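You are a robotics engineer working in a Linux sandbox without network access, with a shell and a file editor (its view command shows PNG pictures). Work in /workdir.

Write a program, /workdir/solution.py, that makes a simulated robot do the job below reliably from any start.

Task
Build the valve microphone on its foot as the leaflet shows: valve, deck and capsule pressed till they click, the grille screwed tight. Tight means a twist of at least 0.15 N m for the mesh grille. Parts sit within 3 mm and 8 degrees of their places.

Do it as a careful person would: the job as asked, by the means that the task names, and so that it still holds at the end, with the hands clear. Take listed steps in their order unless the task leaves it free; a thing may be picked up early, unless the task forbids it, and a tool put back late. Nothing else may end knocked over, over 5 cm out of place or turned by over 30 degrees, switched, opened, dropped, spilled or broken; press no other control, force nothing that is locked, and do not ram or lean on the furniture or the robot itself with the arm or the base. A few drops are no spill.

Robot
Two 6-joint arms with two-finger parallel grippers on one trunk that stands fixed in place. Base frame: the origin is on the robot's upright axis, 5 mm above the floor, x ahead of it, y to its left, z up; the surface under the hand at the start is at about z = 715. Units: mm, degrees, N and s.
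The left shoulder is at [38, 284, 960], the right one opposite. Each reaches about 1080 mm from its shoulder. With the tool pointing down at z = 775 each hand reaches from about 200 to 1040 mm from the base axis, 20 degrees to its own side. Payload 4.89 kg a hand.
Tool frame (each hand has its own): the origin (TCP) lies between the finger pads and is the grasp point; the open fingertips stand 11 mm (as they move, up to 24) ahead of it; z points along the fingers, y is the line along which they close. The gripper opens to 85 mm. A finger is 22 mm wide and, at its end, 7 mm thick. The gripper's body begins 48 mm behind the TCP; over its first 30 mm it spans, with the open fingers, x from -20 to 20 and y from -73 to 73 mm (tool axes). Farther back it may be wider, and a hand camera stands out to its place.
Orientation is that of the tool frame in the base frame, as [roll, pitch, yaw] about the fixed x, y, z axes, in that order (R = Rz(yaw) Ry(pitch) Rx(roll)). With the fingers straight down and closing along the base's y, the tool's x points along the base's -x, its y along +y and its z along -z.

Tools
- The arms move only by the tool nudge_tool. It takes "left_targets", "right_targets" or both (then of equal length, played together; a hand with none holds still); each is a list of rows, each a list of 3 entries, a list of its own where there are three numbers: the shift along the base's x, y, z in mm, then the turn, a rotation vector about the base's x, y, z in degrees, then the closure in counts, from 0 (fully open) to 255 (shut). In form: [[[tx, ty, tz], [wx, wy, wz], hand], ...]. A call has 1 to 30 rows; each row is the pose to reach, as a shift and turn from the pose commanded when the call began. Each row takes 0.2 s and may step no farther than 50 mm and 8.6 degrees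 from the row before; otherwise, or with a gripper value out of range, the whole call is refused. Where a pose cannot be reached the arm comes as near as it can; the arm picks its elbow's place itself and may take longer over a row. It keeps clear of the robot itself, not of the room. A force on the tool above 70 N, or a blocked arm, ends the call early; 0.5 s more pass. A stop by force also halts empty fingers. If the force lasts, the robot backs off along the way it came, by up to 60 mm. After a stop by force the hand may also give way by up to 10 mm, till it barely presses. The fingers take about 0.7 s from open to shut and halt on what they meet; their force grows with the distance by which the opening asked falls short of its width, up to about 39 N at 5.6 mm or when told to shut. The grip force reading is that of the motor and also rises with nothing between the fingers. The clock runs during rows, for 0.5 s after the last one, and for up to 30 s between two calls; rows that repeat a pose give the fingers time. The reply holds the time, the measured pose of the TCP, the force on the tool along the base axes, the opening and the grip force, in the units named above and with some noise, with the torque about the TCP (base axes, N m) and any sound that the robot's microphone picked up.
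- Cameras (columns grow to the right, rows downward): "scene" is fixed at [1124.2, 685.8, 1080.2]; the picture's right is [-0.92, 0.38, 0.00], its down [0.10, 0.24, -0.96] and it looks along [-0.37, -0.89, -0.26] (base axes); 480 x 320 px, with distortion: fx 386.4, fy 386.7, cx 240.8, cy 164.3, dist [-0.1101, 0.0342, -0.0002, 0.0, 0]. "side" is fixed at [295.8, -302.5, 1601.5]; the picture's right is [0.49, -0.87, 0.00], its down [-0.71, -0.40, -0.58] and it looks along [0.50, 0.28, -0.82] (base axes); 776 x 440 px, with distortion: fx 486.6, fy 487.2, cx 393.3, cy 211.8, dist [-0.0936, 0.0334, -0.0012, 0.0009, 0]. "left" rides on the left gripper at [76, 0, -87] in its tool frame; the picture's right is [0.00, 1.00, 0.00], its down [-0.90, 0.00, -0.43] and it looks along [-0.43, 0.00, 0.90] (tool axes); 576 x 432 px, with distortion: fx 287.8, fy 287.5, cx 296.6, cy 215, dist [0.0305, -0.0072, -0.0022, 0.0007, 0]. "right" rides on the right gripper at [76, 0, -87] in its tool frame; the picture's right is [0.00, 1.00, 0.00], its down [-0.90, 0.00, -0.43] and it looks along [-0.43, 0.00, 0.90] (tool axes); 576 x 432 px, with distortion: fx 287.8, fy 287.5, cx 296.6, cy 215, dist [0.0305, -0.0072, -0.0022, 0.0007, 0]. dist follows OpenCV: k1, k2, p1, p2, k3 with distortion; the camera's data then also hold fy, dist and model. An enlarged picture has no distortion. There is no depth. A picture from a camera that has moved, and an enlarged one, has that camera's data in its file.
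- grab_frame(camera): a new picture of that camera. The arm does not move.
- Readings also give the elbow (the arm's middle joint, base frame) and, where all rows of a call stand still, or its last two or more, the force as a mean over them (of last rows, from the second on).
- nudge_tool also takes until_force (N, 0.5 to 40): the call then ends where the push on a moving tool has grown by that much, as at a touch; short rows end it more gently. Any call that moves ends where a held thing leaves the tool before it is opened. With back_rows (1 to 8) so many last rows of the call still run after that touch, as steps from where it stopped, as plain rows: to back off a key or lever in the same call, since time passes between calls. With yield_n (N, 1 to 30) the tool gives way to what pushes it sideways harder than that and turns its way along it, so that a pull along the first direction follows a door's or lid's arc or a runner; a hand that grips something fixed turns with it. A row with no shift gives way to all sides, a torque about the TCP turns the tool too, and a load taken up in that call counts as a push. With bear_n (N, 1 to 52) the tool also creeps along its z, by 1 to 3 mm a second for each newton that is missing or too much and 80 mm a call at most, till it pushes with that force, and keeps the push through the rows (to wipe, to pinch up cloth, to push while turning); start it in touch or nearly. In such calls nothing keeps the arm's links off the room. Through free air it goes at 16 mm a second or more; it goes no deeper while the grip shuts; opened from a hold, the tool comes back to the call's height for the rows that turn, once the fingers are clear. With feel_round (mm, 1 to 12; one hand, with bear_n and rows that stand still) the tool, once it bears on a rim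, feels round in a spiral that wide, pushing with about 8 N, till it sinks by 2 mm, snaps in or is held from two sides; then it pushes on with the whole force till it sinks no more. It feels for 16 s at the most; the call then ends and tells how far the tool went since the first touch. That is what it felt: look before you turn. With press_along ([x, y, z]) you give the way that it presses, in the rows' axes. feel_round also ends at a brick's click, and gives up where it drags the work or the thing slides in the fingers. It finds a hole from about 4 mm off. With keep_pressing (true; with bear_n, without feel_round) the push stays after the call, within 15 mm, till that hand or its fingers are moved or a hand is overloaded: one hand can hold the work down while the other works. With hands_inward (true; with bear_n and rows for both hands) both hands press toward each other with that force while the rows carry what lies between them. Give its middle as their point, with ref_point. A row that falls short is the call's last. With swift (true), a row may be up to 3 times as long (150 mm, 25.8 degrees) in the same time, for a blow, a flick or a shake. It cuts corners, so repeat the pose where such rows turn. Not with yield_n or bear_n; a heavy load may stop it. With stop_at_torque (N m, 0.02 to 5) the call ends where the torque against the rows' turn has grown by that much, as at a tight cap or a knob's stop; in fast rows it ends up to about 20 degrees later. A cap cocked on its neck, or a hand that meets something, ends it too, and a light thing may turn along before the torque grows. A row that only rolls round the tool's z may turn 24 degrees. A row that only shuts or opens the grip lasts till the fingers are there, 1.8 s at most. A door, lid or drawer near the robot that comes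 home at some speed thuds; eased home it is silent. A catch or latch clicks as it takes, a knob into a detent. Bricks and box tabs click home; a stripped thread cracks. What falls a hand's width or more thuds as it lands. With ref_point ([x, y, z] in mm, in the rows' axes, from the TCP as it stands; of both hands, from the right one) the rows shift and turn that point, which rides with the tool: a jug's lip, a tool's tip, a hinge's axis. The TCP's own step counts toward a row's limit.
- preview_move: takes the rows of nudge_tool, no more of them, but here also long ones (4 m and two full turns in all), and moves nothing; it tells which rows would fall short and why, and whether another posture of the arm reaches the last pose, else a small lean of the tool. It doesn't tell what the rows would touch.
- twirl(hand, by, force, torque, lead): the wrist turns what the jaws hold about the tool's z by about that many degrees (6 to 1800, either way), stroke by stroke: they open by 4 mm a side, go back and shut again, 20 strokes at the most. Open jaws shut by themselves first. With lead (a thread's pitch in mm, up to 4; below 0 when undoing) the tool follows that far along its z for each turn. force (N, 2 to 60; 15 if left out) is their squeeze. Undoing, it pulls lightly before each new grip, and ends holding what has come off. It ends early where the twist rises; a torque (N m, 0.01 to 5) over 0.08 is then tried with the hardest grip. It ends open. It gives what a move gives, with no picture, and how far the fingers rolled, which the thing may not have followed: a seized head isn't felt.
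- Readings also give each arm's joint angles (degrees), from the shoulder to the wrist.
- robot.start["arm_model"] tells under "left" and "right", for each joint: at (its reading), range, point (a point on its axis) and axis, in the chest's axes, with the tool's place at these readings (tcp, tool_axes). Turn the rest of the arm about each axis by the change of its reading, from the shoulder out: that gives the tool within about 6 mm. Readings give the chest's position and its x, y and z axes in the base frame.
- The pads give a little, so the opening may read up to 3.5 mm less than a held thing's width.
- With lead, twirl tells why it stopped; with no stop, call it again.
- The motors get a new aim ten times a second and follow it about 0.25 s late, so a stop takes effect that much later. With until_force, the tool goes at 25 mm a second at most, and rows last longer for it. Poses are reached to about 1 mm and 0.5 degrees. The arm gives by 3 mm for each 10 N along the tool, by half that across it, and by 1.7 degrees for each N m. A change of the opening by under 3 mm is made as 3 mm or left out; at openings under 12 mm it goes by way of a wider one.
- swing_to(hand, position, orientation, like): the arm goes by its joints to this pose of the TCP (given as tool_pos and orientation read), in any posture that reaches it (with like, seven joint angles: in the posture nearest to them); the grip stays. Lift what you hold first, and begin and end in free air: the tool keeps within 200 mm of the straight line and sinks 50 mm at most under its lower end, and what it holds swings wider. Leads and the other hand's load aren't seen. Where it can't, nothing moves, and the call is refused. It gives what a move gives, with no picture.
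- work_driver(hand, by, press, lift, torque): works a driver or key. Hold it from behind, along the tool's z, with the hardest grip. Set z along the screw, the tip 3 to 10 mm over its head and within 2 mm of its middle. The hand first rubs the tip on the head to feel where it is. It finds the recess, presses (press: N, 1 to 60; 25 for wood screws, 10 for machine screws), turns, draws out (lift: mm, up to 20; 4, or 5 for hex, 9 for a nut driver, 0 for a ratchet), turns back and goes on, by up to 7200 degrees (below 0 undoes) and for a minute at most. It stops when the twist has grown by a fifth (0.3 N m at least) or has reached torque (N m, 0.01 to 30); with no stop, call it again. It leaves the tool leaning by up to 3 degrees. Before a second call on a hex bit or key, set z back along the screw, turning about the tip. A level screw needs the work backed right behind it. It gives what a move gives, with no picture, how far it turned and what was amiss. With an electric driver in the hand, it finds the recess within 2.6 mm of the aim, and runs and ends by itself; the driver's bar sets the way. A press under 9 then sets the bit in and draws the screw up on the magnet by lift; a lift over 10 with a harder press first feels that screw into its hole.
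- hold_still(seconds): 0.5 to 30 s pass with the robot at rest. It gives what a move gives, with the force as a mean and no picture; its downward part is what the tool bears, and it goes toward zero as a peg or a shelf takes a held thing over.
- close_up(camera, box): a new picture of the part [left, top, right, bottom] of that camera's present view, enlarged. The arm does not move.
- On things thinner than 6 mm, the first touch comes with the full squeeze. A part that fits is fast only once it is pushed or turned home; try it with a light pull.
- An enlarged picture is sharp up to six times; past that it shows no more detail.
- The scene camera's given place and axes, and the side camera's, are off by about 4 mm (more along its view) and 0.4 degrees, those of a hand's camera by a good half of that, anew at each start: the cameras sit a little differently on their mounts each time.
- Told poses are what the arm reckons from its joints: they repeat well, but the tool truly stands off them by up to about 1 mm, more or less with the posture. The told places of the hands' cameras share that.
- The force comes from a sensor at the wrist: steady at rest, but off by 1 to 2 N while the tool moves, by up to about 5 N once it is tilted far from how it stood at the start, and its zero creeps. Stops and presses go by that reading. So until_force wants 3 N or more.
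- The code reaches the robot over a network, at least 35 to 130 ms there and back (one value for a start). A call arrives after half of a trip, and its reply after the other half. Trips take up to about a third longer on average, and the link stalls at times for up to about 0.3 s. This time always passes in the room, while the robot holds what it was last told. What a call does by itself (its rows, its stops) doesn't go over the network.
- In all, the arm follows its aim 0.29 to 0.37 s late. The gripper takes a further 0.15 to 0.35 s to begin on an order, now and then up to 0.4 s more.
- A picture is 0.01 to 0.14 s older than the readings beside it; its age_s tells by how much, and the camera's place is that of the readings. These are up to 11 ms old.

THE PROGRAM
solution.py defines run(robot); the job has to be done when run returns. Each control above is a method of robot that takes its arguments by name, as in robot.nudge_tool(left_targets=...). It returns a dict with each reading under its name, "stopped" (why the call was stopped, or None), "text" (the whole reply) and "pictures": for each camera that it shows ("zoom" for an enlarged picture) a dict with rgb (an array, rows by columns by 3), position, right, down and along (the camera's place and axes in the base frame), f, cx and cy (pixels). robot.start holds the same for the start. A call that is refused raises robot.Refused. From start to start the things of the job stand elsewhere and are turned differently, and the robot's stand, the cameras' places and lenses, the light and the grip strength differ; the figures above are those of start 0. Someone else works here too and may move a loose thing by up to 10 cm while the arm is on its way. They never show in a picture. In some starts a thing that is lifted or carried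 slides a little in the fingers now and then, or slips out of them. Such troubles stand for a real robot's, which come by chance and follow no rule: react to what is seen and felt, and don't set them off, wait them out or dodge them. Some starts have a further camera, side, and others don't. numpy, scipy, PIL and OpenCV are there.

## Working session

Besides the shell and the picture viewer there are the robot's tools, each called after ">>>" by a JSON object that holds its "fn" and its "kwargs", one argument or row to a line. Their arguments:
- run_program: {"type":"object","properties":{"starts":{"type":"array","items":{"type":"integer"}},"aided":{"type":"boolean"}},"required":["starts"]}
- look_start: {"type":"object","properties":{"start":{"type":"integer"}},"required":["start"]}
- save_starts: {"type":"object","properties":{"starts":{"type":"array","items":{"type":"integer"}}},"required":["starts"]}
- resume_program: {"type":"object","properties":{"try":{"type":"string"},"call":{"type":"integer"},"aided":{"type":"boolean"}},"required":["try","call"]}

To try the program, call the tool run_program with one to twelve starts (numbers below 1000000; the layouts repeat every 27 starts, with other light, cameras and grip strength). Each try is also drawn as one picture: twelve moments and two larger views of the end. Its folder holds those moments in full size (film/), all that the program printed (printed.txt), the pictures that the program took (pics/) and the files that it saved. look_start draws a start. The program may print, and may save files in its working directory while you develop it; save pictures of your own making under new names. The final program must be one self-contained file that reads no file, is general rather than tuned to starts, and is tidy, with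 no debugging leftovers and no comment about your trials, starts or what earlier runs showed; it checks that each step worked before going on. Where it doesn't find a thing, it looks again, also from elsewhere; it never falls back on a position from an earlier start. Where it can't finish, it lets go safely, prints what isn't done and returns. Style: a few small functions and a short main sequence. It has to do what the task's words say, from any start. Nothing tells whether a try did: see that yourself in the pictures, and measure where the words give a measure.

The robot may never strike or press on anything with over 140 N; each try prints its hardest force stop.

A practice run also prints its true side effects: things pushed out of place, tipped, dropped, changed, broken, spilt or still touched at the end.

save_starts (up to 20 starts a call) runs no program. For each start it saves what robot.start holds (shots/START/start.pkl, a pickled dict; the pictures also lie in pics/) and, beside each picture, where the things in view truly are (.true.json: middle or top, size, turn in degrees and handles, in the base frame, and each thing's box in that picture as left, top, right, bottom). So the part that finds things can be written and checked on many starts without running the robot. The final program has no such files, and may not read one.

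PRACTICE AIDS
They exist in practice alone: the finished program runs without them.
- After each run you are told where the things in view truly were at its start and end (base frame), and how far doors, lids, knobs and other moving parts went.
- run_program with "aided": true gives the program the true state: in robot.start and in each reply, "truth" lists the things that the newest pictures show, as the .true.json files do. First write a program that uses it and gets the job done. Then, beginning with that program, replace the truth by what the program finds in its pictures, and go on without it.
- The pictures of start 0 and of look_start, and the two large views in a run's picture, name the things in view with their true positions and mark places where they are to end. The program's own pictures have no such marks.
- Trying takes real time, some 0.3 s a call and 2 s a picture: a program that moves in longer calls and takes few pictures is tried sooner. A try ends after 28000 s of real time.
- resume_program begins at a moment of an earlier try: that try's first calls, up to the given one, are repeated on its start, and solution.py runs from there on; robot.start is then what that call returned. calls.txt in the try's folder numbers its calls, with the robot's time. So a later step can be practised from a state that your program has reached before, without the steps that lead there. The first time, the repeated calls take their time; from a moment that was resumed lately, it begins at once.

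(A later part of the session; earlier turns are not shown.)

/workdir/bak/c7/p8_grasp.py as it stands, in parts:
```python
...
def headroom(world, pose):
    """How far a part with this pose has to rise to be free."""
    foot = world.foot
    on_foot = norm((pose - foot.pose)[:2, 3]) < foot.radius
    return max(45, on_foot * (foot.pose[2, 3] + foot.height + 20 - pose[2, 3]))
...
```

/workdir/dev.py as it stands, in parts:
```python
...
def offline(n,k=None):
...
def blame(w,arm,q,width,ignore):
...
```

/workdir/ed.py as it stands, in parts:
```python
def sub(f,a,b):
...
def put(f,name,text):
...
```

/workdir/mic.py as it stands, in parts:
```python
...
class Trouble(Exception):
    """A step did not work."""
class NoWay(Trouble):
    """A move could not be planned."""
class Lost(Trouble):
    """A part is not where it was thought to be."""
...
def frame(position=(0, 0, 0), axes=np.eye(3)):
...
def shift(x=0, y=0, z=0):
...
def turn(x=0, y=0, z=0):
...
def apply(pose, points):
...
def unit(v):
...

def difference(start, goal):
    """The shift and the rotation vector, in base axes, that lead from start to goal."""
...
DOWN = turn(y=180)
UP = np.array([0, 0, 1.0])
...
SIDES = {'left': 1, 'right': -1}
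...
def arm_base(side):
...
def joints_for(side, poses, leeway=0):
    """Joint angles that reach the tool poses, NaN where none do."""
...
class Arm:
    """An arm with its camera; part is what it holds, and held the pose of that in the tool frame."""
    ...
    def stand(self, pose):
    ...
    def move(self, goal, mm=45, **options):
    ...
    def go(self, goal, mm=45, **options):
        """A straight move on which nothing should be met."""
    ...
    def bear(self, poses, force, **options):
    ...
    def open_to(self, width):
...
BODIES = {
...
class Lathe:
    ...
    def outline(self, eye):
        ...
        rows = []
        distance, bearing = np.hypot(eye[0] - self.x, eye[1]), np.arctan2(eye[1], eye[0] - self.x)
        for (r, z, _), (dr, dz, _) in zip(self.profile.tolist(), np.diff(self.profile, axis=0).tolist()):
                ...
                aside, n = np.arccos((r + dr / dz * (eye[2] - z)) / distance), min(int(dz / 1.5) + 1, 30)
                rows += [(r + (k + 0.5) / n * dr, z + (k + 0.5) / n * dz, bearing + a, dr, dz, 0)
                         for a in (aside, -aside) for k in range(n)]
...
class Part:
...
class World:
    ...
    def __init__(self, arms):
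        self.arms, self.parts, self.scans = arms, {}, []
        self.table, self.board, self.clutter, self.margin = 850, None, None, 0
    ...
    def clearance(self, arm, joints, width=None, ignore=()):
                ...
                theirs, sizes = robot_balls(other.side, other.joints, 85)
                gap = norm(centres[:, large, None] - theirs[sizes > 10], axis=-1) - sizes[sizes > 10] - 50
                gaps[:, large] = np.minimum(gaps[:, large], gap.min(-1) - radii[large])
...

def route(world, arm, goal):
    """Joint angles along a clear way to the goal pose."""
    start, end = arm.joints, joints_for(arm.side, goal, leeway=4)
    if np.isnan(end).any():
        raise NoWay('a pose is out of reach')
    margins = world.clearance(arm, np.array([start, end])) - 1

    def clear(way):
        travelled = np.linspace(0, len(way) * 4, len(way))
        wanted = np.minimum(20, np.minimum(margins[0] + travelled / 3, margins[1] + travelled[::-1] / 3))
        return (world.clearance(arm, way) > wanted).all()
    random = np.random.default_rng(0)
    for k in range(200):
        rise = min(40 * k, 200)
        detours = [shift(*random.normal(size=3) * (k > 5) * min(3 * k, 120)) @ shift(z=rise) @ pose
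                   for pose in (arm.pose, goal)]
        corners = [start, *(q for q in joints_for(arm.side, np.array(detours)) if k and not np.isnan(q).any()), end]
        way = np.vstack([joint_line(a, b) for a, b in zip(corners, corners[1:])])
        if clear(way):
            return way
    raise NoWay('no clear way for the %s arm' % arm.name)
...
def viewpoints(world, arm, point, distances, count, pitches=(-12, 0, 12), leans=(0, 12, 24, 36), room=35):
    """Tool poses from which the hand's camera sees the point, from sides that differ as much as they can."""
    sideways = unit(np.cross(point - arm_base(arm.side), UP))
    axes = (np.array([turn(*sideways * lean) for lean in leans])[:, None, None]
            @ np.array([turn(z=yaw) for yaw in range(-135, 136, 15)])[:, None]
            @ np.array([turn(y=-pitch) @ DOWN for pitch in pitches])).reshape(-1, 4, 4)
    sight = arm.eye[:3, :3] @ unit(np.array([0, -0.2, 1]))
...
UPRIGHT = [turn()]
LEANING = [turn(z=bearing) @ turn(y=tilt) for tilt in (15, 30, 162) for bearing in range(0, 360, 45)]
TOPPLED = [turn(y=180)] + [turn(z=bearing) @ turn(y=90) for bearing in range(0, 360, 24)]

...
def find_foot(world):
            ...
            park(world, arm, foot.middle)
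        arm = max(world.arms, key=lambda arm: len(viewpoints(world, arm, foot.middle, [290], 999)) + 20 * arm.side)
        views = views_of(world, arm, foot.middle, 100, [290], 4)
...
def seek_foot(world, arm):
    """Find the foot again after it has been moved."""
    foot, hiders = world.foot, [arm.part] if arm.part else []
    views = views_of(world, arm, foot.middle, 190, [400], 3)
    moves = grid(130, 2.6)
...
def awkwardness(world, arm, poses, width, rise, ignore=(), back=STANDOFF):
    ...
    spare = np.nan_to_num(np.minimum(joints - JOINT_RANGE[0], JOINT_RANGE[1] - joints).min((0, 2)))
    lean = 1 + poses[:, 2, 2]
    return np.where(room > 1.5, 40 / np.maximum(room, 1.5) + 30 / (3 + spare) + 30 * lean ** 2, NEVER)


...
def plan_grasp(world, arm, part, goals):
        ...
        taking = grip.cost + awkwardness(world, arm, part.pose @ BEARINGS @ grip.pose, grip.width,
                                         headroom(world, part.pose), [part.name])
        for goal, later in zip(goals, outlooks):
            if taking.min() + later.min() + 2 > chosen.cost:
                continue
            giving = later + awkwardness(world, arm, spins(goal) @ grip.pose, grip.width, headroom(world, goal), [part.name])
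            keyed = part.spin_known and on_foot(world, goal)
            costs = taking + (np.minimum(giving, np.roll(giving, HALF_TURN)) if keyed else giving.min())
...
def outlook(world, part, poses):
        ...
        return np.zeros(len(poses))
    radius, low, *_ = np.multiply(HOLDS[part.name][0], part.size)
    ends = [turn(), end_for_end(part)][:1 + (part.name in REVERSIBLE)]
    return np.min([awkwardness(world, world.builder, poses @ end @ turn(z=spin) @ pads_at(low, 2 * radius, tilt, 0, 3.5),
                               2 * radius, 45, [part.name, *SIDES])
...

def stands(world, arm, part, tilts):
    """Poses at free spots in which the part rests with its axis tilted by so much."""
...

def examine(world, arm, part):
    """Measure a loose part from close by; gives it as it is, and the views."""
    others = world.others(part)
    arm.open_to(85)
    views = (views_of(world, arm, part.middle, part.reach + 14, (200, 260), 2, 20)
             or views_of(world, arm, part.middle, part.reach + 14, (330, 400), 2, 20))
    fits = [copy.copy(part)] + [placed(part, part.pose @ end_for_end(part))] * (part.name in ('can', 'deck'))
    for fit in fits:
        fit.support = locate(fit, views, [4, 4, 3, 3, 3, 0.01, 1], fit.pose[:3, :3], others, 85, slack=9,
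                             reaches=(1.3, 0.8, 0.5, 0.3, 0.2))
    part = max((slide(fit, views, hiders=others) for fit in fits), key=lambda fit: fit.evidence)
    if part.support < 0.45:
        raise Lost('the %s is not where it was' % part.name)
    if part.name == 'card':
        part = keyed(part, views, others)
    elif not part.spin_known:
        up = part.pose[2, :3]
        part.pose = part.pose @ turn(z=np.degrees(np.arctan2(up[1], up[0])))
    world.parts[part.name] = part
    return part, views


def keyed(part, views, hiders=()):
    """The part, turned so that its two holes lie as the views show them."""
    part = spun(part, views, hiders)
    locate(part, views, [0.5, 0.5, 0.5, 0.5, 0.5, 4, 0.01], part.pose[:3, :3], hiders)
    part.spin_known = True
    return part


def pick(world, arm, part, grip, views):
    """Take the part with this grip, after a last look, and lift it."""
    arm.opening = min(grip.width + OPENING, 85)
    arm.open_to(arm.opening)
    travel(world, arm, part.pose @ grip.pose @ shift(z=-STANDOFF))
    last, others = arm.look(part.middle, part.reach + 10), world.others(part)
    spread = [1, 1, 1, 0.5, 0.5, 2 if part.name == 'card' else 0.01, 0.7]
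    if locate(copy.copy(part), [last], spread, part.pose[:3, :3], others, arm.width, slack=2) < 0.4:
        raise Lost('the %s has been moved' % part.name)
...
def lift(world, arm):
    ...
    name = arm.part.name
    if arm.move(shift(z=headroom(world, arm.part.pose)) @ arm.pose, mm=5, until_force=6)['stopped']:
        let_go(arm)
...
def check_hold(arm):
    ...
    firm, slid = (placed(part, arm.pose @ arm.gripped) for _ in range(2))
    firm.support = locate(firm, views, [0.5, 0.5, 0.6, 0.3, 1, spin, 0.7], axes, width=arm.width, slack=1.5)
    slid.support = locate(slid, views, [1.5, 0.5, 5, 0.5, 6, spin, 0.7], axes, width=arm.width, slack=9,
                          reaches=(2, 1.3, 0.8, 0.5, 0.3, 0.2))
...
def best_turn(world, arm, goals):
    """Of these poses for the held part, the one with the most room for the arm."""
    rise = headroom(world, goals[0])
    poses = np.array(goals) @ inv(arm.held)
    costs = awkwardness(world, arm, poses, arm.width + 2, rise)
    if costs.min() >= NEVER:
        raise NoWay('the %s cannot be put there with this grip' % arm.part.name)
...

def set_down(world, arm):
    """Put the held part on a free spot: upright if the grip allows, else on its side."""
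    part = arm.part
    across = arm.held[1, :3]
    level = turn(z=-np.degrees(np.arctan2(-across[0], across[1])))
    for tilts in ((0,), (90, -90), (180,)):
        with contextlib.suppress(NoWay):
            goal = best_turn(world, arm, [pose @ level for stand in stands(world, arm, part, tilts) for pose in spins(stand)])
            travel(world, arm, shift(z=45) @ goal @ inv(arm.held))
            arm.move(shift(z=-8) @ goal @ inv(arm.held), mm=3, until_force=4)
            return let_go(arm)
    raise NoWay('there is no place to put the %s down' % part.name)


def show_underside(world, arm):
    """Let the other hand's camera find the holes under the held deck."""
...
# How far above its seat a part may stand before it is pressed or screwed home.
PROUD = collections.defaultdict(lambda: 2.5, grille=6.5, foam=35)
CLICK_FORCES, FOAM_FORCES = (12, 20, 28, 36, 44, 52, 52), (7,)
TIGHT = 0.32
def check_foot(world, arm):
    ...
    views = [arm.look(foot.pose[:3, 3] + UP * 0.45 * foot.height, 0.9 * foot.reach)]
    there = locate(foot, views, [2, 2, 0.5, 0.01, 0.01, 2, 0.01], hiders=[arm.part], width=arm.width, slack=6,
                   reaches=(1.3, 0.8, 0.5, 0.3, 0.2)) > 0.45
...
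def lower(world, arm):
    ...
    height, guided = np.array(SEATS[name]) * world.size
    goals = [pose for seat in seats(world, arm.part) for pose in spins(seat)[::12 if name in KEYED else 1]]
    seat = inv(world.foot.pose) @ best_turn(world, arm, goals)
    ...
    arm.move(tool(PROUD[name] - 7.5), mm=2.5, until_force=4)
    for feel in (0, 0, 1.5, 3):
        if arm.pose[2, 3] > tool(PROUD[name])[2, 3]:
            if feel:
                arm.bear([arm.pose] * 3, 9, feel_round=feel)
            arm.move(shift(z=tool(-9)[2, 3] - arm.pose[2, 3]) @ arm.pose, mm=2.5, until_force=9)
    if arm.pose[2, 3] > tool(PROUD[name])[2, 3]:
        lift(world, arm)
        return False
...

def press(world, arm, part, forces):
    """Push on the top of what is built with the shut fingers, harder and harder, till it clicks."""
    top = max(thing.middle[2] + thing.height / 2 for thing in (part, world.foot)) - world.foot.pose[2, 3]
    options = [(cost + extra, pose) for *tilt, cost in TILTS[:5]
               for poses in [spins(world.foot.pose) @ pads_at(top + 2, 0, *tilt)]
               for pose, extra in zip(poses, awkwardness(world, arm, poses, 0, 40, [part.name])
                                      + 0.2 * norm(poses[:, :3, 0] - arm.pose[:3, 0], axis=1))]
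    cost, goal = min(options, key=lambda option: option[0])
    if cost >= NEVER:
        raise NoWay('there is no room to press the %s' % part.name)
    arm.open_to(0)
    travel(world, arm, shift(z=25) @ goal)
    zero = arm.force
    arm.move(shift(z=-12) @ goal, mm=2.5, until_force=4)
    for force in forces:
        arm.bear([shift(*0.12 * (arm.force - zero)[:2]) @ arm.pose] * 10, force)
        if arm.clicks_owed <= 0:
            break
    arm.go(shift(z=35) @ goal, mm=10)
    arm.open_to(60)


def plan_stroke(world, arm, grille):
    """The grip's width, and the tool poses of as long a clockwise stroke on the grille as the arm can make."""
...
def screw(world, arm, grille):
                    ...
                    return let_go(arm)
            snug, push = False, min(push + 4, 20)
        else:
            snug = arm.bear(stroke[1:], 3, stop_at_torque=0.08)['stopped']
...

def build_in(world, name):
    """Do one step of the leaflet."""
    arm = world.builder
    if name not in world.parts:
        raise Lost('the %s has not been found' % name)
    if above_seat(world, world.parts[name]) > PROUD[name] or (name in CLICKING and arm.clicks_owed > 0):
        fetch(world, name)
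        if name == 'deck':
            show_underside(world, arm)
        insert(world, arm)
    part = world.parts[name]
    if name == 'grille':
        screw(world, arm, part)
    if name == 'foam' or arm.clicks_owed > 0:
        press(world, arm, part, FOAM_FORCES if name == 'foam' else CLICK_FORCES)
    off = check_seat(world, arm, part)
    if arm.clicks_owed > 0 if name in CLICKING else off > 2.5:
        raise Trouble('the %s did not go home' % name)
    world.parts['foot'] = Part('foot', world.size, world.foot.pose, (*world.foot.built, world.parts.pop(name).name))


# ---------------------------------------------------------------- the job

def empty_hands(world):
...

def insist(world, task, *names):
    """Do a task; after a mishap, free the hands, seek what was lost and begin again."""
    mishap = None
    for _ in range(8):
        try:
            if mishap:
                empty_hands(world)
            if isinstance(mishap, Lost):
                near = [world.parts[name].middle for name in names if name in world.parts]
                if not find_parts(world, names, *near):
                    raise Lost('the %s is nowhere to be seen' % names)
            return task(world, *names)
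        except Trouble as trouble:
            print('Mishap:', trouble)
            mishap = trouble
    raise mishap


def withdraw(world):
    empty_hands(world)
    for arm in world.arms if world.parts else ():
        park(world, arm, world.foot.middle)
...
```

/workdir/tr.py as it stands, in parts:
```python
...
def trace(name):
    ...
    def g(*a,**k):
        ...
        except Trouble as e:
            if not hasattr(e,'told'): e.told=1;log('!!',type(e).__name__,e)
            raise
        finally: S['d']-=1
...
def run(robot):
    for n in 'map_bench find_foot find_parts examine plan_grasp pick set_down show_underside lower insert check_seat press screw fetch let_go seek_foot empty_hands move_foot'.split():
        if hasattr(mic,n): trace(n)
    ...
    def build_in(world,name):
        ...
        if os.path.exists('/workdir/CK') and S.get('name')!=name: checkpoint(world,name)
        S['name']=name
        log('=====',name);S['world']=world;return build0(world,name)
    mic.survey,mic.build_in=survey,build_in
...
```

```bash
cd /workdir && python3 - <<'E'
from dev import *
w=offline(11);c=w.clutter
tops=(c.solid.sum(-1)*10+680)
for i,j in np.argwhere(tops>w.table+20):
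    p=np.array([200+10*i,-1000+10*j])
    if norm(p-w.foot.middle[:2])<200: print(p,tops[i,j],end='; ')
P=np.vstack([s.points for s in w.scans]);V=sum(s.votes(P) for s in w.scans)
m=(norm(P[:,:2]-(715,-40),axis=1)<30)&(P[:,2]>w.table+28);print(V[m])
for n in (0,1,2,3,4,5,6,8,9,10,11,16):
    w=offline(n);o=[]
    for a in w.arms:
        A=awkwardness(w,a,spins(w.foot.pose@shift(z=w.foot.height)@DOWN),30,70,[*SIDES,*BODIES])
        B=awkwardness(w,a,spins(w.foot.pose@shift(z=w.foot.height)@DOWN@turn(y=20)),30,120,[*SIDES,*BODIES])
        o.append('%s %d: %.0f %d | %.0f %d'%(a.name,norm((w.foot.middle-arm_base(a.side))[:2]),A.min(),(A<NEVER).sum(),B.min(),(B<NEVER).sum()))
    print(n,w.builder.name,*o,sep='   ')
E
```

```text
[ 0 -1 -1 -1  0 -1 -1 -1  0 -1 -1  0  1  1  1  1  1  1  1  1  0  0  1  1  1  1  1  1  1  1 -1 -1  0  1  1  1  0  0  1  1  1  1  1  1  1]
0   right   left 893: 1000 0 | 3 16   right 835: 3 45 | 3 28
1   left   left 833: 3 44 | 3 28   right 922: 1000 0 | 1000 0
2   left   left 733: 2 44 | 3 45   right 957: 1000 0 | 5 5
3   left   left 809: 3 44 | 3 30   right 834: 1000 0 | 6 8
4   right   left 1042: 1000 0 | 1000 0   right 753: 3 44 | 3 44
5   left   left 826: 3 44 | 3 28   right 1035: 1000 0 | 1000 0
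6   left   left 897: 1000 0 | 3 16   right 814: 1000 0 | 5 12
8   right   left 832: 3 45 | 3 29   right 761: 3 44 | 3 44
9   right   left 871: 4 44 | 3 22   right 735: 2 44 | 3 45
10   right   left 834: 3 44 | 3 27   right 750: 3 44 | 3 44
11   left   left 885: 10 44 | 3 18   right 759: 1000 0 | 23 7
16   right   left 1003: 1000 0 | 1000 0   right 765: 3 44 | 3 45
```

```bash
cd /workdir && python3 - <<'E'
from dev import *
w=offline(11);b=w.builder;w.parts['foot']=Part('foot',w.size,w.foot.pose,('can','card'));v=w.parts['valve'];seat=seats(w,v)[0]
print(w.foot.pose[:3,0],w.size,headroom(w,seat))
for g in grips(v)[:12]:
    P=spins(seat)@g.pose;A=awkwardness(w,b,P,g.width,headroom(w,seat),['valve'])
    q=joints_for(b.side,np.array([P,shift(z=headroom(w,seat))@P]));ok=np.nonzero(~np.isnan(q).any((0,2)))[0]
    T=awkwardness(w,b,v.pose@BEARINGS@g.pose,g.width,45,['valve'])
    print(g.cost,A.min(),T.min(),len(ok),sorted([blame(w,b,q[0,i],g.width,['valve'])[:3] for i in ok],key=lambda x:-x[1])[:2])
E
```

```text
[ 1.   -0.07 -0.  ] 1.0419683079558617 81.05936690413239
0 8.109973528319482 1000.0 44 [('foot', 7.9, 3), ('foot', 7.9, 3)]
1 1000.0 1000.0 0 []
1.5 1000.0 1000.0 25 [('foot', 8.1, 3), ('foot', 6.4, 6)]
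1.5 1000.0 1000.0 20 [('foot', 8.1, 3), ('foot', 6.7, 6)]
2.5 1000.0 1000.0 0 []
2.5 1000.0 1000.0 0 []
3 1000.0 6.552049302479022 24 [('foot', 8.0, 3), ('foot', 6.0, 3)]
3 1000.0 8.229360646792813 20 [('foot', 7.8, 3), ('foot', 6.0, 3)]
4 1000.0 1000.0 0 []
4 1000.0 1000.0 0 []
4.5 1000.0 3.7709753410015083 24 [('foot', 7.5, 3), ('foot', 5.5, 3)]
4.5 1000.0 4.604743773278999 20 [('foot', 7.5, 3), ('foot', 5.5, 3)]
```

```bash
cd /workdir && python3 - <<'E'
from dev import *
w=offline(11);b=w.builder;w.parts['foot']=Part('foot',w.size,w.foot.pose,('can','card'));v=w.parts['valve'];seat=seats(w,v)[0]
g=grips(v)[6];P=spins(seat)@g.pose
for z in (0,20,40,60,81):
    print(z,w.clearance(b,joints_for(b.side,shift(z=z)@P),g.width,['valve']).round().astype(int)[:26])
for z in (0,25,50):
    print(z,w.clearance(b,joints_for(b.side,P@shift(z=-z)),g.width+11,['valve']).round().astype(int)[:26])
print(w.partner(b).pose[:3,3])
E
```

```text
0 [-12 -14 -15 -15 -14 -12 -20 -26 -25 -21 -99 -99 -99 -99 -99 -99 -99 -99 -99 -99 -99 -99 -99 -99 -99 -99]
20 [-12 -14 -16 -16 -16 -14 -20 -26 -25 -21 -99 -99 -99 -99 -99 -99 -99 -99 -99 -99 -99 -99 -99 -99 -99 -99]
40 [-12 -14 -16 -17 -17 -15 -11  -4  -2 -99 -99 -99 -99 -99 -99 -99 -99 -99 -99 -99 -99 -99 -99 -99 -99 -99]
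60 [-12 -14 -16 -17 -17 -16 -12  -4  10 -99 -99 -99 -99 -99 -99 -99 -99 -99 -99 -99 -99 -99 -99 -99 -99 -99]
81 [-12 -14 -15 -17 -18 -16 -12  -2 -99 -99 -99 -99 -99 -99 -99 -99 -99 -99 -99 -99 -99 -99 -99 -99 -99 -99]
0 [-12 -14 -15 -15 -14 -12  -7   0  -5 -10 -99 -99 -99 -99 -99 -99 -99 -99 -99 -99 -99 -99 -99 -99 -99 -99]
25 [-13 -15 -17 -18 -18 -16 -12  -4  -5  -9 -99 -99 -99 -99 -99 -99 -99 -99 -99 -99 -99 -99 -99 -99 -99 -99]
50 [-13 -16 -18 -20 -21 -19 -15  -6  10 -99 -99 -99 -99 -99 -99 -99 -99 -99 -99 -99 -99 -99 -99 -99 -99 -99]
[ 279.9  -49.3 1200. ]
```

```bash
cd /workdir && ls runs/029_start2/pics | sed -n '1,2p;150,175p' | tr '\n' ' '; cat runs/029_start2/pics/$(ls runs/029_start2/pics | grep json | sed -n 80p); sed -n '128,142p' runs/029_start2/calls.txt | cut -c1-80
```

```text
000_left.json 000_left.png 140_zoom.png 141_zoom.json 141_zoom.png 142_zoom.json 142_zoom.png 143_zoom.json 143_zoom.png 148_zoom.json 148_zoom.png 151_zoom.json 151_zoom.png 154_zoom.json 154_zoom.png 160_zoom.json 160_zoom.png 168_zoom.json 168_zoom.png 171_zoom.json 171_zoom.png 174_zoom.json 174_zoom.png 180_zoom.json 180_zoom.png 188_zoom.json 188_zoom.png 190_zoom.json {"position": [973.8, 319.2, 907.6], "right": [-0.9669, -0.2551, -0.0009], "down": [-0.2025, 0.7653, 0.6109], "along": [-0.1551, 0.5909, -0.7917], "f": 1482.3, "cx": 291.3, "cy": 520.1, "age_s": 0.057}128 162.9 s nudge_tool
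129 166.4 s nudge_tool
130 166.4 s close_up
131 172.1 s nudge_tool
132 172.1 s close_up
133 175.1 s nudge_tool
134 179.0 s nudge_tool
135 179.0 s close_up
136 180.7 s nudge_tool
137 183.3 s nudge_tool
138 184.9 s nudge_tool
139 187.3 s nudge_tool
140 187.4 s close_up
141 191.1 s nudge_tool
142 195.2 s nudge_tool
```

```bash
cd /workdir && python3 - <<'E'
from ed import *
# planning
sub('p5','self.arms, self.parts, self.scans = arms, {}, []','self.arms, self.parts, self.scans, self.mishaps = arms, {}, [], []')
sub('p5','- sizes[sizes > 10] - 50','- sizes[sizes > 10] - 40')
sub('p5','''    sideways = unit(np.cross(point - arm_base(arm.side), UP))
    axes = (np.array([turn(*sideways * lean) for lean in leans])[:, None, None]
''','''    sideways = unit(np.cross(point - arm_base(arm.side), UP))
    fan = [turn(z=angle)[:3, :3] @ sideways * lean for lean in leans for angle in (0, 50, -50)[:3 if lean > 20 else 1]]
    axes = (np.array([turn(*lean) for lean in fan])[:, None, None]
''')
sub('p8','''    lean = 1 + poses[:, 2, 2]
    return np.where(room > 1.5, 40 / np.maximum(room, 1.5) + 30 / (3 + spare) + 30 * lean ** 2, NEVER)''','''    lean = 1 + poses[:, 2, 2]
    failed = sum(norm((poses - pose) * (60, 60, 60, 1), axis=(1, 2)) < 40 for pose in world.mishaps)
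    return np.where(room > 1.5, 40 / np.maximum(room, 1.5) + 30 / (3 + spare) + 30 * lean ** 2 + 20 * failed, NEVER)''')
put('p7','park','''
def park(world, arm, point):
    """Draw the arm back to where it has room, and is out of the other arm's way to the point."""
    poses = np.array([frame((x, arm.side * y, z)) @ DOWN for x in (240, 300, 380, 480) for y in range(50, 501, 50)
                      for z in (1100, 1200)])
    way = np.linspace(arm_base(-arm.side), point, 30)[:, None, :2]
    merit = (6 * np.minimum(world.clearance(arm, joints_for(arm.side, poses), ignore=SIDES), 90)
             + np.minimum(norm(poses[:, :2, 3] - way, axis=2).min(0), 600)
             - 0.3 * norm(poses[:, :3, 3] - arm.pose[:3, 3], axis=1))
    poses = poses[np.argsort(-merit)]
    if norm(np.concatenate(difference(arm.pose, poses[0]))) > 5:
        next(visit(world, arm, poses[:12]), None)
''')
sub('p7',"    foot, hiders = world.foot, [arm.part] if arm.part else []\n","    foot = world.foot\n")
# handling
put('p9','examine','''
def examine(world, arm, part):
    """Measure a loose part from close by; gives it as it is, and the views."""
    others = world.others(part)
    arm.open_to(85)
    views = (views_of(world, arm, part.middle, part.reach + 16, (200, 260), 2, 20)
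             or views_of(world, arm, part.middle, part.reach + 16, (330, 400), 2, 12))
    fits = []
    for start in both_ways(part):
        swivels = [shift(*start.middle) @ turn(z=angle) @ shift(*-start.middle) for angle in (0, -5, 5)]
        fit = best([slide(placed(start, swivel @ start.pose), views, grid(18, 1.2), others) for swivel in swivels], 1)[0]
        fit.swell = 0
        locate(fit, views, [4, 4, 3, 3, 3, 0.01, 1], fit.pose[:3, :3], others, 85, slack=5, reaches=(1.3, 0.8, 0.5, 0.3))
        fits += both_ways(fit)
    part = max((slide(fit, views, hiders=others) for fit in fits), key=lambda fit: fit.evidence)
    if abs(part.pose[2, 2]) > 0.999:
        upright = turn(*np.degrees(np.cross(part.pose[:3, 2], UP)) * np.sign(part.pose[2, 2]))
        part.pose = shift(*part.middle) @ upright @ shift(*-part.middle) @ part.pose
    spread = [1, 1, 1, sway(part), sway(part), 0.01, 0.5]
    if locate(part, views, spread, part.pose[:3, :3], others, 85) < 0.45 or abs(part.swell) > 3:
        raise Lost('the %s is not where it was' % part.name)
    if part.name == 'card':
        part = keyed(part, views, others)
    else:
        up = part.pose[2, :3]
        part.pose, part.spin_known = part.pose @ turn(z=np.degrees(np.arctan2(up[1], up[0]))), False
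    world.parts[part.name] = part
    return part, views


def both_ways(part):
    return [part, placed(part, part.pose @ end_for_end(part))]


def sway(part):
    """By how many degrees a loose part's axis may be off: not at all if it stands squarely."""
    return 0.01 if abs(part.pose[2, 2]) > 0.9999 else 0.5
''')
sub('p9',"[0.5, 0.5, 0.5, 0.5, 0.5, 4, 0.01]","[0.5, 0.5, 0.5, sway(part), sway(part), 4, 0.01]")
sub('p9',"spread = [1, 1, 1, 0.5, 0.5, 2 if","spread = [1, 1, 1, sway(part), sway(part), 2 if")
sub('p9',"[0.5, 0.5, 0.6, 0.3, 1, spin, 0.7]","[0.5, 0.5, 0.6, 0.1, 1, spin, 0.7]")
sub('p9',"[1.5, 0.5, 5, 0.5, 6, spin, 0.7]","[1.5, 0.5, 5, 0.3, 6, spin, 0.7]")
sub('p9','''    costs = awkwardness(world, arm, poses, arm.width + 2, rise)
''','''    costs = awkwardness(world, arm, poses, arm.width + 2, rise) + outlook(world, arm.part, np.array(goals))
''')
put('p9','set_down','''
def set_down(world, arm):
    """Put the held part on a free spot: upright if the grip allows, else on its side."""
    part = arm.part
    across = arm.held[1, :3]
    level = turn(z=np.degrees(np.arctan2(-across[0], across[1])))
    for tilts in (*rests(part), (180,)):
        with contextlib.suppress(NoWay):
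            goal = best_turn(world, arm, np.vstack([spins(stand) for stand in stands(world, arm, part, tilts)]) @ inv(level))
            travel(world, arm, shift(z=45) @ goal @ inv(arm.held))
            arm.go(shift(z=6) @ goal @ inv(arm.held), mm=10)
            arm.move(shift(z=-8) @ goal @ inv(arm.held), mm=1.5, until_force=3)
            return let_go(arm)
    raise NoWay('there is no place to put the %s down' % part.name)
''')
put('p9','fetch','''
def plan_fetch(world, arms, part, reluctance):
    """The arm and the grip to take the part with, and whether it can be built in with that grip."""
    options = [(0, world.builder, None)] + [(reluctance * (k + 1), arm, tilts) for k, tilts in enumerate(rests(part))
                                            for arm in arms if k == 0 or part.pose[2, 2] < 0.5]
    cost, chosen = np.inf, (None, None, False)
    for extra, arm, tilts in options:
        if arm in arms and extra < cost:
            grip = plan_grasp(world, arm, part, stands(world, arm, part, tilts) if tilts else seats(world, part))
            if grip and grip.cost + extra < cost:
                cost, chosen = grip.cost + extra, (arm, grip, not tilts)
    return chosen


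def fetch(world, name):
    """End with the part in the building hand, held so that it can be built in; turn or pass it over if need be."""
    for reluctance in (25, 30, 60, 120, 240):
        for arm in world.arms:
            if arm is not world.builder:
                park(world, arm, world.parts[name].middle)
        arm, _, _ = plan_fetch(world, [world.builder, world.partner(world.builder)], world.parts[name], reluctance)
        if not arm:
            break
        park(world, world.partner(arm), world.parts[name].middle)
        part, views = examine(world, arm, world.parts[name])
        _, grip, final = plan_fetch(world, [arm], part, reluctance)
        if grip:
            pick(world, arm, part, grip, views)
            if final:
                return
            set_down(world, arm)
    raise Lost('the %s cannot be gripped where it seems to be' % name)
''')
sub('p8','''def stands(world, arm, part, tilts):''','''def rests(part):
    """The tilts at which the part may be put down: upright, or on its side; from there a card falls upright."""
    side = 65 if part.name == 'card' else 90
    return (0,), (side, -side)


def stands(world, arm, part, tilts):''')
E
grep -n "level" src/p9_job.py; git diff 2>/dev/null | head -1; python3 - <<'E'
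import sys;sys.path.insert(0,'/workdir')
from mic import *
# check the sense of `level`: held = inv(BEARING@grip) ; want goal@inv(held) = stand@grip
g=pads_at(5,20,30,0,3.5);B=turn(z=40);held=inv(B@g);a=held[1,:3];level=turn(z=np.degrees(np.arctan2(-a[0],a[1])))
print(np.allclose(inv(level)@inv(held),g))
E
```

```text
125:    level = turn(z=np.degrees(np.arctan2(-across[0], across[1])))
128:            goal = best_turn(world, arm, np.vstack([spins(stand) for stand in stands(world, arm, part, tilts)]) @ inv(level))
199:    foot.pose = shift(z=world.level(foot.middle[None])[0] - foot.pose[2, 3]) @ foot.pose
True
```

```bash
cd /workdir && python3 - <<'E'
from ed import *
sub('p9','''        for arm in world.arms:
            if arm is not world.builder:
                park(world, arm, world.parts[name].middle)
        arm, _, _ = plan_fetch(world, [world.builder, world.partner(world.builder)], world.parts[name], reluctance)
''','''        armless = copy.copy(world)
        armless.arms = []
        arm, _, _ = plan_fetch(armless, [world.builder, world.partner(world.builder)], world.parts[name], reluctance)
''')
sub('p9','''[(reluctance * (k + 1), arm, tilts) for k, tilts in enumerate(rests(part))
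                                            for arm in arms if k == 0 or part.pose[2, 2] < 0.5]''','''[
        (reluctance * (k + 1) + 10 * (arm is not world.builder), arm, tilts)
        for k, tilts in enumerate(rests(part)) for arm in arms if k == 0 or part.pose[2, 2] < 0.5]''')
sub('p8','''    radius, low, *_ = np.multiply(HOLDS[part.name][0], part.size)
''','''    radius, low, *_ = np.multiply(HOLDS[part.name][0], part.size)
    poses = np.array([shift(*pose[:3, 3]) @ turn(z=bearing(pose[:3, 2])) @ turn(y=90) for pose in poses])
''')
sub('p1','''def difference(start, goal):''','''def bearing(v):
    return np.degrees(np.arctan2(v[1], v[0]))


def difference(start, goal):''')
sub('p9','''        up = part.pose[2, :3]
        part.pose, part.spin_known = part.pose @ turn(z=np.degrees(np.arctan2(up[1], up[0]))), False''','''        part.pose, part.spin_known = part.pose @ turn(z=bearing(part.pose[2, :3])), False''')
sub('p9','''    part = arm.part
    across = arm.held[1, :3]
    level = turn(z=np.degrees(np.arctan2(-across[0], across[1])))
''','''    part, pads_level = arm.part, turn(z=90 - bearing(arm.held[1, :3]))
''')
sub('p9',"@ inv(level))","@ pads_level)")
sub('p2',"distance, bearing = np.hypot(eye[0] - self.x, eye[1]), np.arctan2(eye[1], eye[0] - self.x)","distance, facing = np.hypot(eye[0] - self.x, eye[1]), np.arctan2(eye[1], eye[0] - self.x)")
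sub('p2',"* dz, bearing + a, dr","* dz, facing + a, dr")
sub('p6',"LEANING = [turn(z=bearing) @ turn(y=tilt) for tilt in (15, 30, 162) for bearing in","LEANING = [turn(z=angle) @ turn(y=tilt) for tilt in (15, 30, 162) for angle in")
sub('p6',"[turn(z=bearing) @ turn(y=90) for bearing in","[turn(z=angle) @ turn(y=90) for angle in")
sub('p9',"lambda: 2.5, grille=6.5, foam=35)","lambda: 2.5, valve=7.3, grille=6.5, foam=35)")
sub('p9',"CLICK_FORCES, FOAM_FORCES = (12, 20, 28, 36, 44, 52, 52), (7,)","CLICK_FORCES, GENTLE_FORCES = (12, 20, 28, 36, 44) + (52,) * 10, (7,)")
sub('p9',"[2, 2, 0.5, 0.01, 0.01, 2, 0.01], hiders=[arm.part]","[2, 2, 0.15, 0.01, 0.01, 2, 0.3], hiders=[arm.part]")
sub('p9',"[::12 if name in KEYED else 1]","[::HALF_TURN if name in KEYED else 1]")
sub('p9','''    for feel in (0, 0, 1.5, 3):
        if arm.pose[2, 3] > tool(PROUD[name])[2, 3]:
            if feel:
                arm.bear([arm.pose] * 3, 9, feel_round=feel)
            arm.move(shift(z=tool(-9)[2, 3] - arm.pose[2, 3]) @ arm.pose, mm=2.5, until_force=9)
    if arm.pose[2, 3] > tool(PROUD[name])[2, 3]:
''','''    for feel in (0, 0, 1.5, 2.5):
        if arm.pose[2, 3] > tool(PROUD[name])[2, 3]:
            if feel:
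                arm.bear([arm.pose] * 3, 9, feel_round=feel)
            arm.move(shift(z=tool(-12)[2, 3] - arm.pose[2, 3]) @ arm.pose, mm=2.5, until_force=17 if name == 'valve' else 9)
    if arm.pose[2, 3] > tool(PROUD[name])[2, 3] or norm((arm.pose - tool(0))[:2, 3]) > 4:
''')
sub('p9','''    let_go(arm)
    check_seat(world, arm, part)
''','''    let_go(arm)
    if check_seat(world, arm, part) > PROUD[part.name] + 2.5:
        raise Trouble('the %s sits askew' % part.name)
''')
put('p9','press','''
def press(world, arm, part, forces):
    """Push straight on the top of what is built with the shut fingers, harder and then rocking, till it clicks."""
    top = max(seats(world, part)[0][2, 3] + part.height - world.foot.pose[2, 3], world.foot.height)
    options = [(3 * cost + extra, pose) for *tilt, cost in TILTS[:9]
               for poses in [spins(world.foot.pose) @ pads_at(top + 1, 0, *tilt)]
               for pose, extra in zip(poses, awkwardness(world, arm, poses, 0, 40, [part.name], back=0)
                                      + 0.2 * norm(poses[:, :3, 0] - arm.pose[:3, 0], axis=1))]
    cost, goal = min(options, key=lambda option: option[0])
    if cost >= NEVER:
        raise NoWay('there is no room to press the %s' % part.name)
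    arm.open_to(0)
    travel(world, arm, shift(z=PROUD[part.name] + 20) @ goal)
    arm.move(shift(z=-8) @ goal, mm=2.5, until_force=4)
    for k, force in enumerate(forces):
        rock = 0.25 * max(k - 6, 0) * turn(z=90 * k)[:3, 0]
        arm.bear([shift(*rock + UP * (arm.pose - goal)[2, 3]) @ goal] * 10, force)
        if arm.clicks_owed <= 0:
            break
    for _ in range(2):
        arm.go(shift(z=35) @ goal, mm=10)
    arm.open_to(60)
''')
sub('p9','''            snug, push = False, min(push + 4, 20)
''','''            snug, push = False, push + 4
            if push > 30:
                break
''')
put('p9','build_in','''
def build_in(world, name):
    """Do one step of the leaflet."""
    arm = world.builder
    if name not in world.parts:
        raise Lost('the %s has not been found' % name)
    if above_seat(world, world.parts[name]) > PROUD[name] + 2.5:
        fetch(world, name)
        if name == 'deck':
            show_underside(world, arm)
        park(world, world.partner(arm), world.foot.middle)
        insert(world, arm)
    part = world.parts[name]
    if name == 'grille':
        screw(world, arm, part)
        check_seat(world, arm, part)
    if arm.clicks_owed > 0 or above_seat(world, part) > 2:
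        press(world, arm, part, CLICK_FORCES if arm.clicks_owed > 0 else GENTLE_FORCES)
        check_seat(world, arm, part)
    if arm.clicks_owed > 0 if name in CLICKING else above_seat(world, part) > 2.5:
        raise Trouble('the %s did not go home' % name)
    world.parts['foot'] = Part('foot', world.size, world.foot.pose, (*world.foot.built, world.parts.pop(name).name))
''')
sub('p7','''    poses = poses[np.argsort(-merit)]
    if norm(np.concatenate(difference(arm.pose, poses[0]))) > 5:
        next(visit(world, arm, poses[:12]), None)''','''    if not any(norm(np.concatenate(difference(arm.pose, pose))) < 5 for pose in poses[merit > merit.max() - 40]):
        next(visit(world, arm, poses[np.argsort(-merit)[:12]]), None)''')
put('p9','insist','''
def insist(world, task, *names):
    """Do a task; after a mishap, free the hands, seek what was lost and begin again."""
    mishap = None
    for attempt in range(9):
        try:
            if mishap:
                empty_hands(world)
            if names and (isinstance(mishap, Lost) or attempt % 3 == 2):
                near = [world.parts[name].middle for name in names if name in world.parts]
                if attempt % 3 == 2:
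                    seek_foot(world, world.builder)
                if not find_parts(world, names, *near):
                    raise Lost('the %s is nowhere to be seen' % names)
            return task(world, *names)
        except Trouble as trouble:
            print('Mishap:', trouble)
            mishap = trouble
            world.mishaps += [arm.pose for arm in world.arms]
    raise mishap
''')
E
python3 mk.py; cat > t9.py <<'E'
import sys,time
from dev import *
cv2.setNumThreads(1)
def desc(part,g):
    if not g: return '-'
    z=g.pose[:3,2];return '%d/%d(%.0f)'%(round(np.degrees(np.arccos(-z[2]*.999999)))*np.sign(-g.pose[2,0]+1e-9),round(np.degrees(np.arccos(-(part.pose@g.pose)[2,2]*.999999))),g.cost)
def travel(w,a,g): route(w,a,g);a.stand(g)
mic.travel=travel
Arm.move=lambda a,g,*x,**k:(a.stand(shift(z=8)@g),dict(stopped=None))[1]
def lg(a): a.part=None;a.width=85;a.pose=a.pose@shift(z=-50)
mic.let_go=lg
for n in map(int,sys.argv[1:]):
    w=offline(n);t=time.time();w.mishaps=[]
    for a in w.arms: park(w,a,w.foot.middle)
    cnt=[len(viewpoints(w, arm, w.foot.middle, [290], 999)) for arm in w.arms];w.builder=w.arms[int(cnt[1]>cnt[0]+40)]
    out=[];built=()
    for name in SEATS:
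        part=w.parts[name];s=name[:4]
        try:
          for rel in (25,30,60,120,240):
            part.spin_known=name=='card'
            if name!='card': part.pose=part.pose@turn(z=bearing(part.pose[2,:3]))
            al=copy.copy(w);al.arms=[];a,_,_=plan_fetch(al,[w.builder,w.partner(w.builder)],part,rel)
            if not a: s+=' NONE';break
            park(w,w.partner(a),part.middle);vp=list(visit(w,a,viewpoints(w,a,part.middle,(200,260),2,room=20)))
            _,g,final=plan_fetch(w,[a],part,rel);s+=' %s%s'%(a.name[0],desc(part,g))+('' if len(vp)==2 else ' VIEWS%d'%len(vp))
            if not g: continue
            a.width=g.width+11;travel(w,a,part.pose@g.pose@shift(z=-50));a.width=g.width-2;a.part=part;a.held=inv(g.pose);a.stand(shift(z=45)@part.pose@g.pose)
            if final:
                goal=best_turn(w,a,[p for seat in seats(w,part) for p in spins(seat)[::24 if name in KEYED else 1]]);travel(w,a,shift(z=headroom(w,goal))@goal@g.pose);a.part=None;a.width=85;break
            set_down(w,a);s+=' >%s,%.0f'%(part.middle[:2].round(),np.degrees(np.arccos(part.pose[2,2]*.99999)))
          if name=='grille':
            part.pose=seats(w,part)[0];st=plan_stroke(w,w.builder,part)[1];s+=' stroke %d t%d'%(len(st),np.degrees(np.arccos(-st[0][2,2]*.99999)))
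        except Trouble as e: s+=' !!'+str(e);a.part=None
        out.append(s);built+=(name,);del w.parts[name];w.parts['foot']=Part('foot',w.size,w.foot.pose,built)
    print(n,cnt,' | '.join(out),'%.0fs'%(time.time()-t),flush=True)
E
export OPENBLAS_NUM_THREADS=1; (python3 t9.py 0 1 2 3 4 5 > o1 2>&1 & python3 t9.py 6 8 9 10 11 16 > o2 2>&1; wait); cat o1 o2
```

```text
1646 lines
0 [251, 279] can l42/41(20) | card l8/8(9) | valv l8/8(11) | deck l8/9(10) | caps l30/30(16) | ring l42/42(24) | tube l15/15(11) | gril l8/13(7) stroke 19 t8 | foam l22/22(14) 13s
1 [288, 13] can l0/4(9) | card l0/0(6) | valv l8/7(9) | deck l30/31(38) | caps l0/0(8) | ring l-138/42(26) | tube l180/1(8) !!no clear way for the left arm | gril l0/1(5) stroke 30 t0 | foam l0/4(7) 18s
2 [297, 185] can l-75/15(62) | card l0/27(6) | valv l0/0(5) | deck l0/3(8) | caps l0/0(9) | ring l-42/21(19) | tube l0/0(8) | gril l0/0(5) stroke 30 t0 | foam l0/0(7) 13s
3 [292, 45] can l36/36(19) | card l0/17(6) | valv l15/15(10) | deck l15/16(14) | caps l22/21(14) | ring l-138/42(26) | tube l0/0(8) | gril l0/1(5) stroke 30 t0 | foam l0/0(7) 16s
4 [73, 172] can r60/30(39) | card r0/2(6) | valv r0/0(6) | deck r22/23(11) | caps r-8/11(9) | ring r138/42(24) !!no clear way for the right arm | tube r180/0(8) !!no clear way for the right arm | gril r0/0(6) stroke 30 t0 | foam r0/0(6) 18s
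5 [289, 72] can l8/7(11) | card l52/29(34) | valv l0/0(6) | deck l0/24(6) | caps l15/16(11) | ring l-138/42(22) | tube l180/0(8) !!no clear way for the left arm | gril l-144/35(26) >[670. 257.],90 l36/54(19) stroke 30 t0 | foam l0/0(7) 20s
6 [240, 51] can r-42/40(22) >[802.  35.],0 l8/8(10) | card r-45/39(35) >[802.  35.],0 l15/15(12) | valv l22/22(13) | deck l8/9(9) | caps l30/25(15) | ring l138/42(24) | tube l8/8(11) | gril l-42/47(20) stroke 17 t8 | foam l8/7(9) 27s
8 [292, 294] can l30/30(16) | card l-15/16(13) | valv l0/0(6) | deck l30/30(14) | caps l0/4(7) | ring l-138/41(24) | tube l-135/46(27) !!no clear way for the left arm | gril l-144/35(26) >[556. -13.],90 l36/54(20) stroke 30 t0 | foam l0/0(7) 24s
9 [269, 301] can l36/35(19) | card l0/1(6) | valv l0/0(7) | deck l22/22(12) | caps l-90/15(44) >[639. -24.],90 l-45/45(26) | ring l-138/42(27) | tube l8/8(11) | gril l0/0(6) stroke 30 t0 | foam l22/22(12) 14s
10 [290, 301] can l36/37(19) | card l-45/46(28) | valv l0/0(6) | deck l0/1(10) | caps l0/36(9) | ring l42/42(25) | tube l8/8(10) | gril l0/0(6) stroke 30 t0 | foam l15/15(10) 14s
11 [252, 26] can r-75/21(57) >[599. -63.],0 l36/36(19) | card l45/46(29) | valv l22/22(12) | deck l8/19(7) | caps r22/20(36) >[679. -63.],0 l8/8(8) | ring l42/42(23) | tube l-172/8(9) !!no clear way for the left arm | gril l8/8(7) stroke 21 t7 | foam l8/8(9) 22s
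16 [97, 201] can r15/15(13) | card r22/22(11) >[ 967. -331.],0 r0/0(11) | valv r0/0(6) | deck r0/1(6) | caps r30/27(18) | ring r42/42(22) | tube r-138/48(23) !!no clear way for the right arm | gril r0/1(5) stroke 30 t0 | foam r8/8(9) 16s
```

```bash
cd /workdir && python3 - <<'E'
from ed import *
import re
put('p8','headroom','''
def headroom(world, part, pose):
    """How far the part has to rise from this pose to be free."""
    lowest = apply(pose, part.rim)[:, 2].min()
    return max(45, on_foot(world, pose) * (world.foot.pose[2, 3] + world.foot.height + 20 - lowest))
''')
sub('p8','headroom(world, part.pose)','headroom(world, part, part.pose)')
sub('p8','''            if taking.min() + later.min() + 2 > chosen.cost:
                continue
            giving = later + awkwardness(world, arm, spins(goal) @ grip.pose, grip.width, headroom(world, goal), [part.name])
''','''            if taking.min() + later.min() + 2 > chosen.cost or (on_foot(world, goal) and abs(grip.pose[2, 2]) < 0.6):
                continue
            giving = later + awkwardness(world, arm, spins(goal) @ grip.pose, grip.width, headroom(world, part, goal),
                                         [part.name])
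''')
sub('p9','headroom(world, arm.part.pose)','headroom(world, arm.part, arm.part.pose)')
sub('p9','headroom(world, goals[0])','headroom(world, arm.part, goals[0])')
sub('p7','+ 20 * arm.side)','+ 6 * arm.side)')
sub('/workdir/t9.py','headroom(w,goal)','headroom(w,part,goal)');sub('/workdir/t9.py','+40)','+12)')
sub('/workdir/tr.py',"            if not hasattr(e,'told'): e.told=1;log('!!',type(e).__name__,e)\n","            if not hasattr(e,'told'): e.told=1;log('!!',type(e).__name__,e);S['bad']=S.get('bad',0)+1\n")
sub('/workdir/tr.py',"        S['name']=name\n","        if S.get('name')!=name: S['bad']=0\n        if S['bad']>3: raise RuntimeError('too many mishaps')\n        S['name']=name\n")
sub('/workdir/tr.py',"examine plan_grasp pick","examine pick")
E
python3 mk.py; cp stub.py solution.py; rm ck/*; export OPENBLAS_NUM_THREADS=1; (python3 t9.py 0 2 4 > o1 2>&1 & python3 t9.py 8 9 16 > o2 2>&1; wait); cat o1 o2; df -h /workdir | tail -1
```

```text
1648 lines
0 [251, 279] can l22/21(11) >[ 674. -160.],0 r42/42(20) | card r0/0(6) | valv r8/8(8) | deck r22/23(13) | caps r42/42(21) | ring r42/42(25) | tube r0/0(8) | gril r0/14(6) stroke 30 t0 | foam r0/0(7) 15s
2 [297, 185] can l-75/15(58) >[707. 405.],0 l0/0(7) | card l0/27(6) | valv l0/0(5) | deck l0/3(8) | caps l0/0(9) | ring l-42/21(19) | tube l0/0(8) | gril l0/0(5) stroke 30 t0 | foam l0/0(7) 15s
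4 [73, 172] can r45/44(44) | card r0/2(6) | valv r0/0(6) | deck r22/23(11) | caps r-8/11(9) | ring r138/42(24) !!no clear way for the right arm | tube r180/0(8) | gril r0/0(6) stroke 30 t0 | foam r0/0(6) 18s
8 [292, 294] can l30/30(16) | card l-15/16(13) | valv l0/0(6) | deck l30/30(14) | caps l0/4(7) | ring l-138/41(24) | tube l-135/46(27) | gril l-144/35(26) >[556. -13.],90 l36/54(20) stroke 30 t0 | foam l0/0(7) 20s
9 [269, 301] can r22/21(13) | card r0/1(5) | valv r0/0(6) | deck r0/1(7) | caps r-105/15(41) >[636. -31.],90 r-45/45(25) | ring r-138/42(27) | tube r0/0(8) | gril r0/0(5) stroke 30 t0 | foam r0/0(7) 17s
16 [97, 201] can r15/15(13) | card r22/22(11) >[ 967. -331.],0 r0/0(11) | valv r0/0(6) | deck r0/1(6) | caps r30/27(18) | ring r42/42(22) | tube r-138/48(23) | gril r0/1(5) stroke 30 t0 | foam r8/8(9) 17s
/dev/vda        252G  4.6G   77G   6% /
```

```bash
cd /workdir && sed 's/^def travel(w,a,g): route(w,a,g);a.stand(g)/def travel(w,a,g):\n    try: route(w,a,g);a.stand(g)\n    except NoWay:\n        q=np.array([a.joints,joints_for(a.side,g,4)]);print(q,w.clearance(a,q),a.part,w.clearance(a,joint_line(*q))[::3].round(),[blame(w,a,x,a.width,["ring"]) for x in q]);raise/' t9.py > t11.py; python3 t11.py 4 | cut -c1-400
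```

```text
[[ -6.91  32.28  91.6  116.41  80.58 128.71]
 [ -7.13  60.63  48.39  67.57  83.03  -7.06]] [26.  14.7] None [26. 23. 21. 21. 25. 27. 26. 27. 29. 26. 22. 18. 14. 12. 12. 12. 12. 14. 15.] [('clutter', 19.7, 44, [494.0, -466.0, 1179.0]), ('foot', 14.7, 11, [778.0, -338.0, 849.0])]
4 [73, 172] can r45/44(44) | card r0/2(6) | valv r0/0(6) | deck r22/23(11) | caps r-8/11(9) | ring r138/42(24) !!no clear way for the right arm | tube r180/0(8) | gril r0/0(6) stroke 30 t0 | foam r0/0(6) 17s
```

```bash
cd /workdir && python3 - <<'E'
from ed import *
put('p5','route','''
def route(world, arm, goal):
    """Joint angles along a clear way to the goal pose: straight, or over things, or by a detour."""
    start, end = arm.joints, joints_for(arm.side, goal, leeway=4)
    if np.isnan(end).any():
        raise NoWay('a pose is out of reach')
    margins = world.clearance(arm, np.array([start, end])) - 1
    random = np.random.default_rng(0)
    for k in range(300):
        rises = random.uniform(0, 200, 2) if k > 5 else (40 * k,) * 2
        detours = [shift(*random.normal(size=3) * (k > 5) * 12 * (k % 10) + UP * rise) @ pose
                   for pose, rise in zip((arm.pose, goal), rises)]
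        corners = [start, *(q for q in joints_for(arm.side, np.array(detours)) if k and not np.isnan(q).any()), end]
        way = np.vstack([joint_line(a, b) for a, b in zip(corners, corners[1:])])
        gained = 1.3 * np.arange(len(way))
        wanted = np.minimum(20 - k / 22, np.minimum(margins[0] + gained, margins[1] + gained[::-1]))
        if all((world.clearance(arm, way[::n]) > wanted[::n]).all() for n in (7, 1)):
            return way
    raise NoWay('no clear way for the %s arm' % arm.name)
''')
E
python3 mk.py; python3 t9.py 4 | cut -c1-400
```

```text
1645 lines
4 [73, 172] can r45/44(44) | card r0/2(6) | valv r0/0(6) | deck r22/23(11) | caps r-8/11(9) | ring r138/42(24) | tube r180/0(8) | gril r0/0(6) stroke 30 t0 | foam r0/0(6) 13s
```

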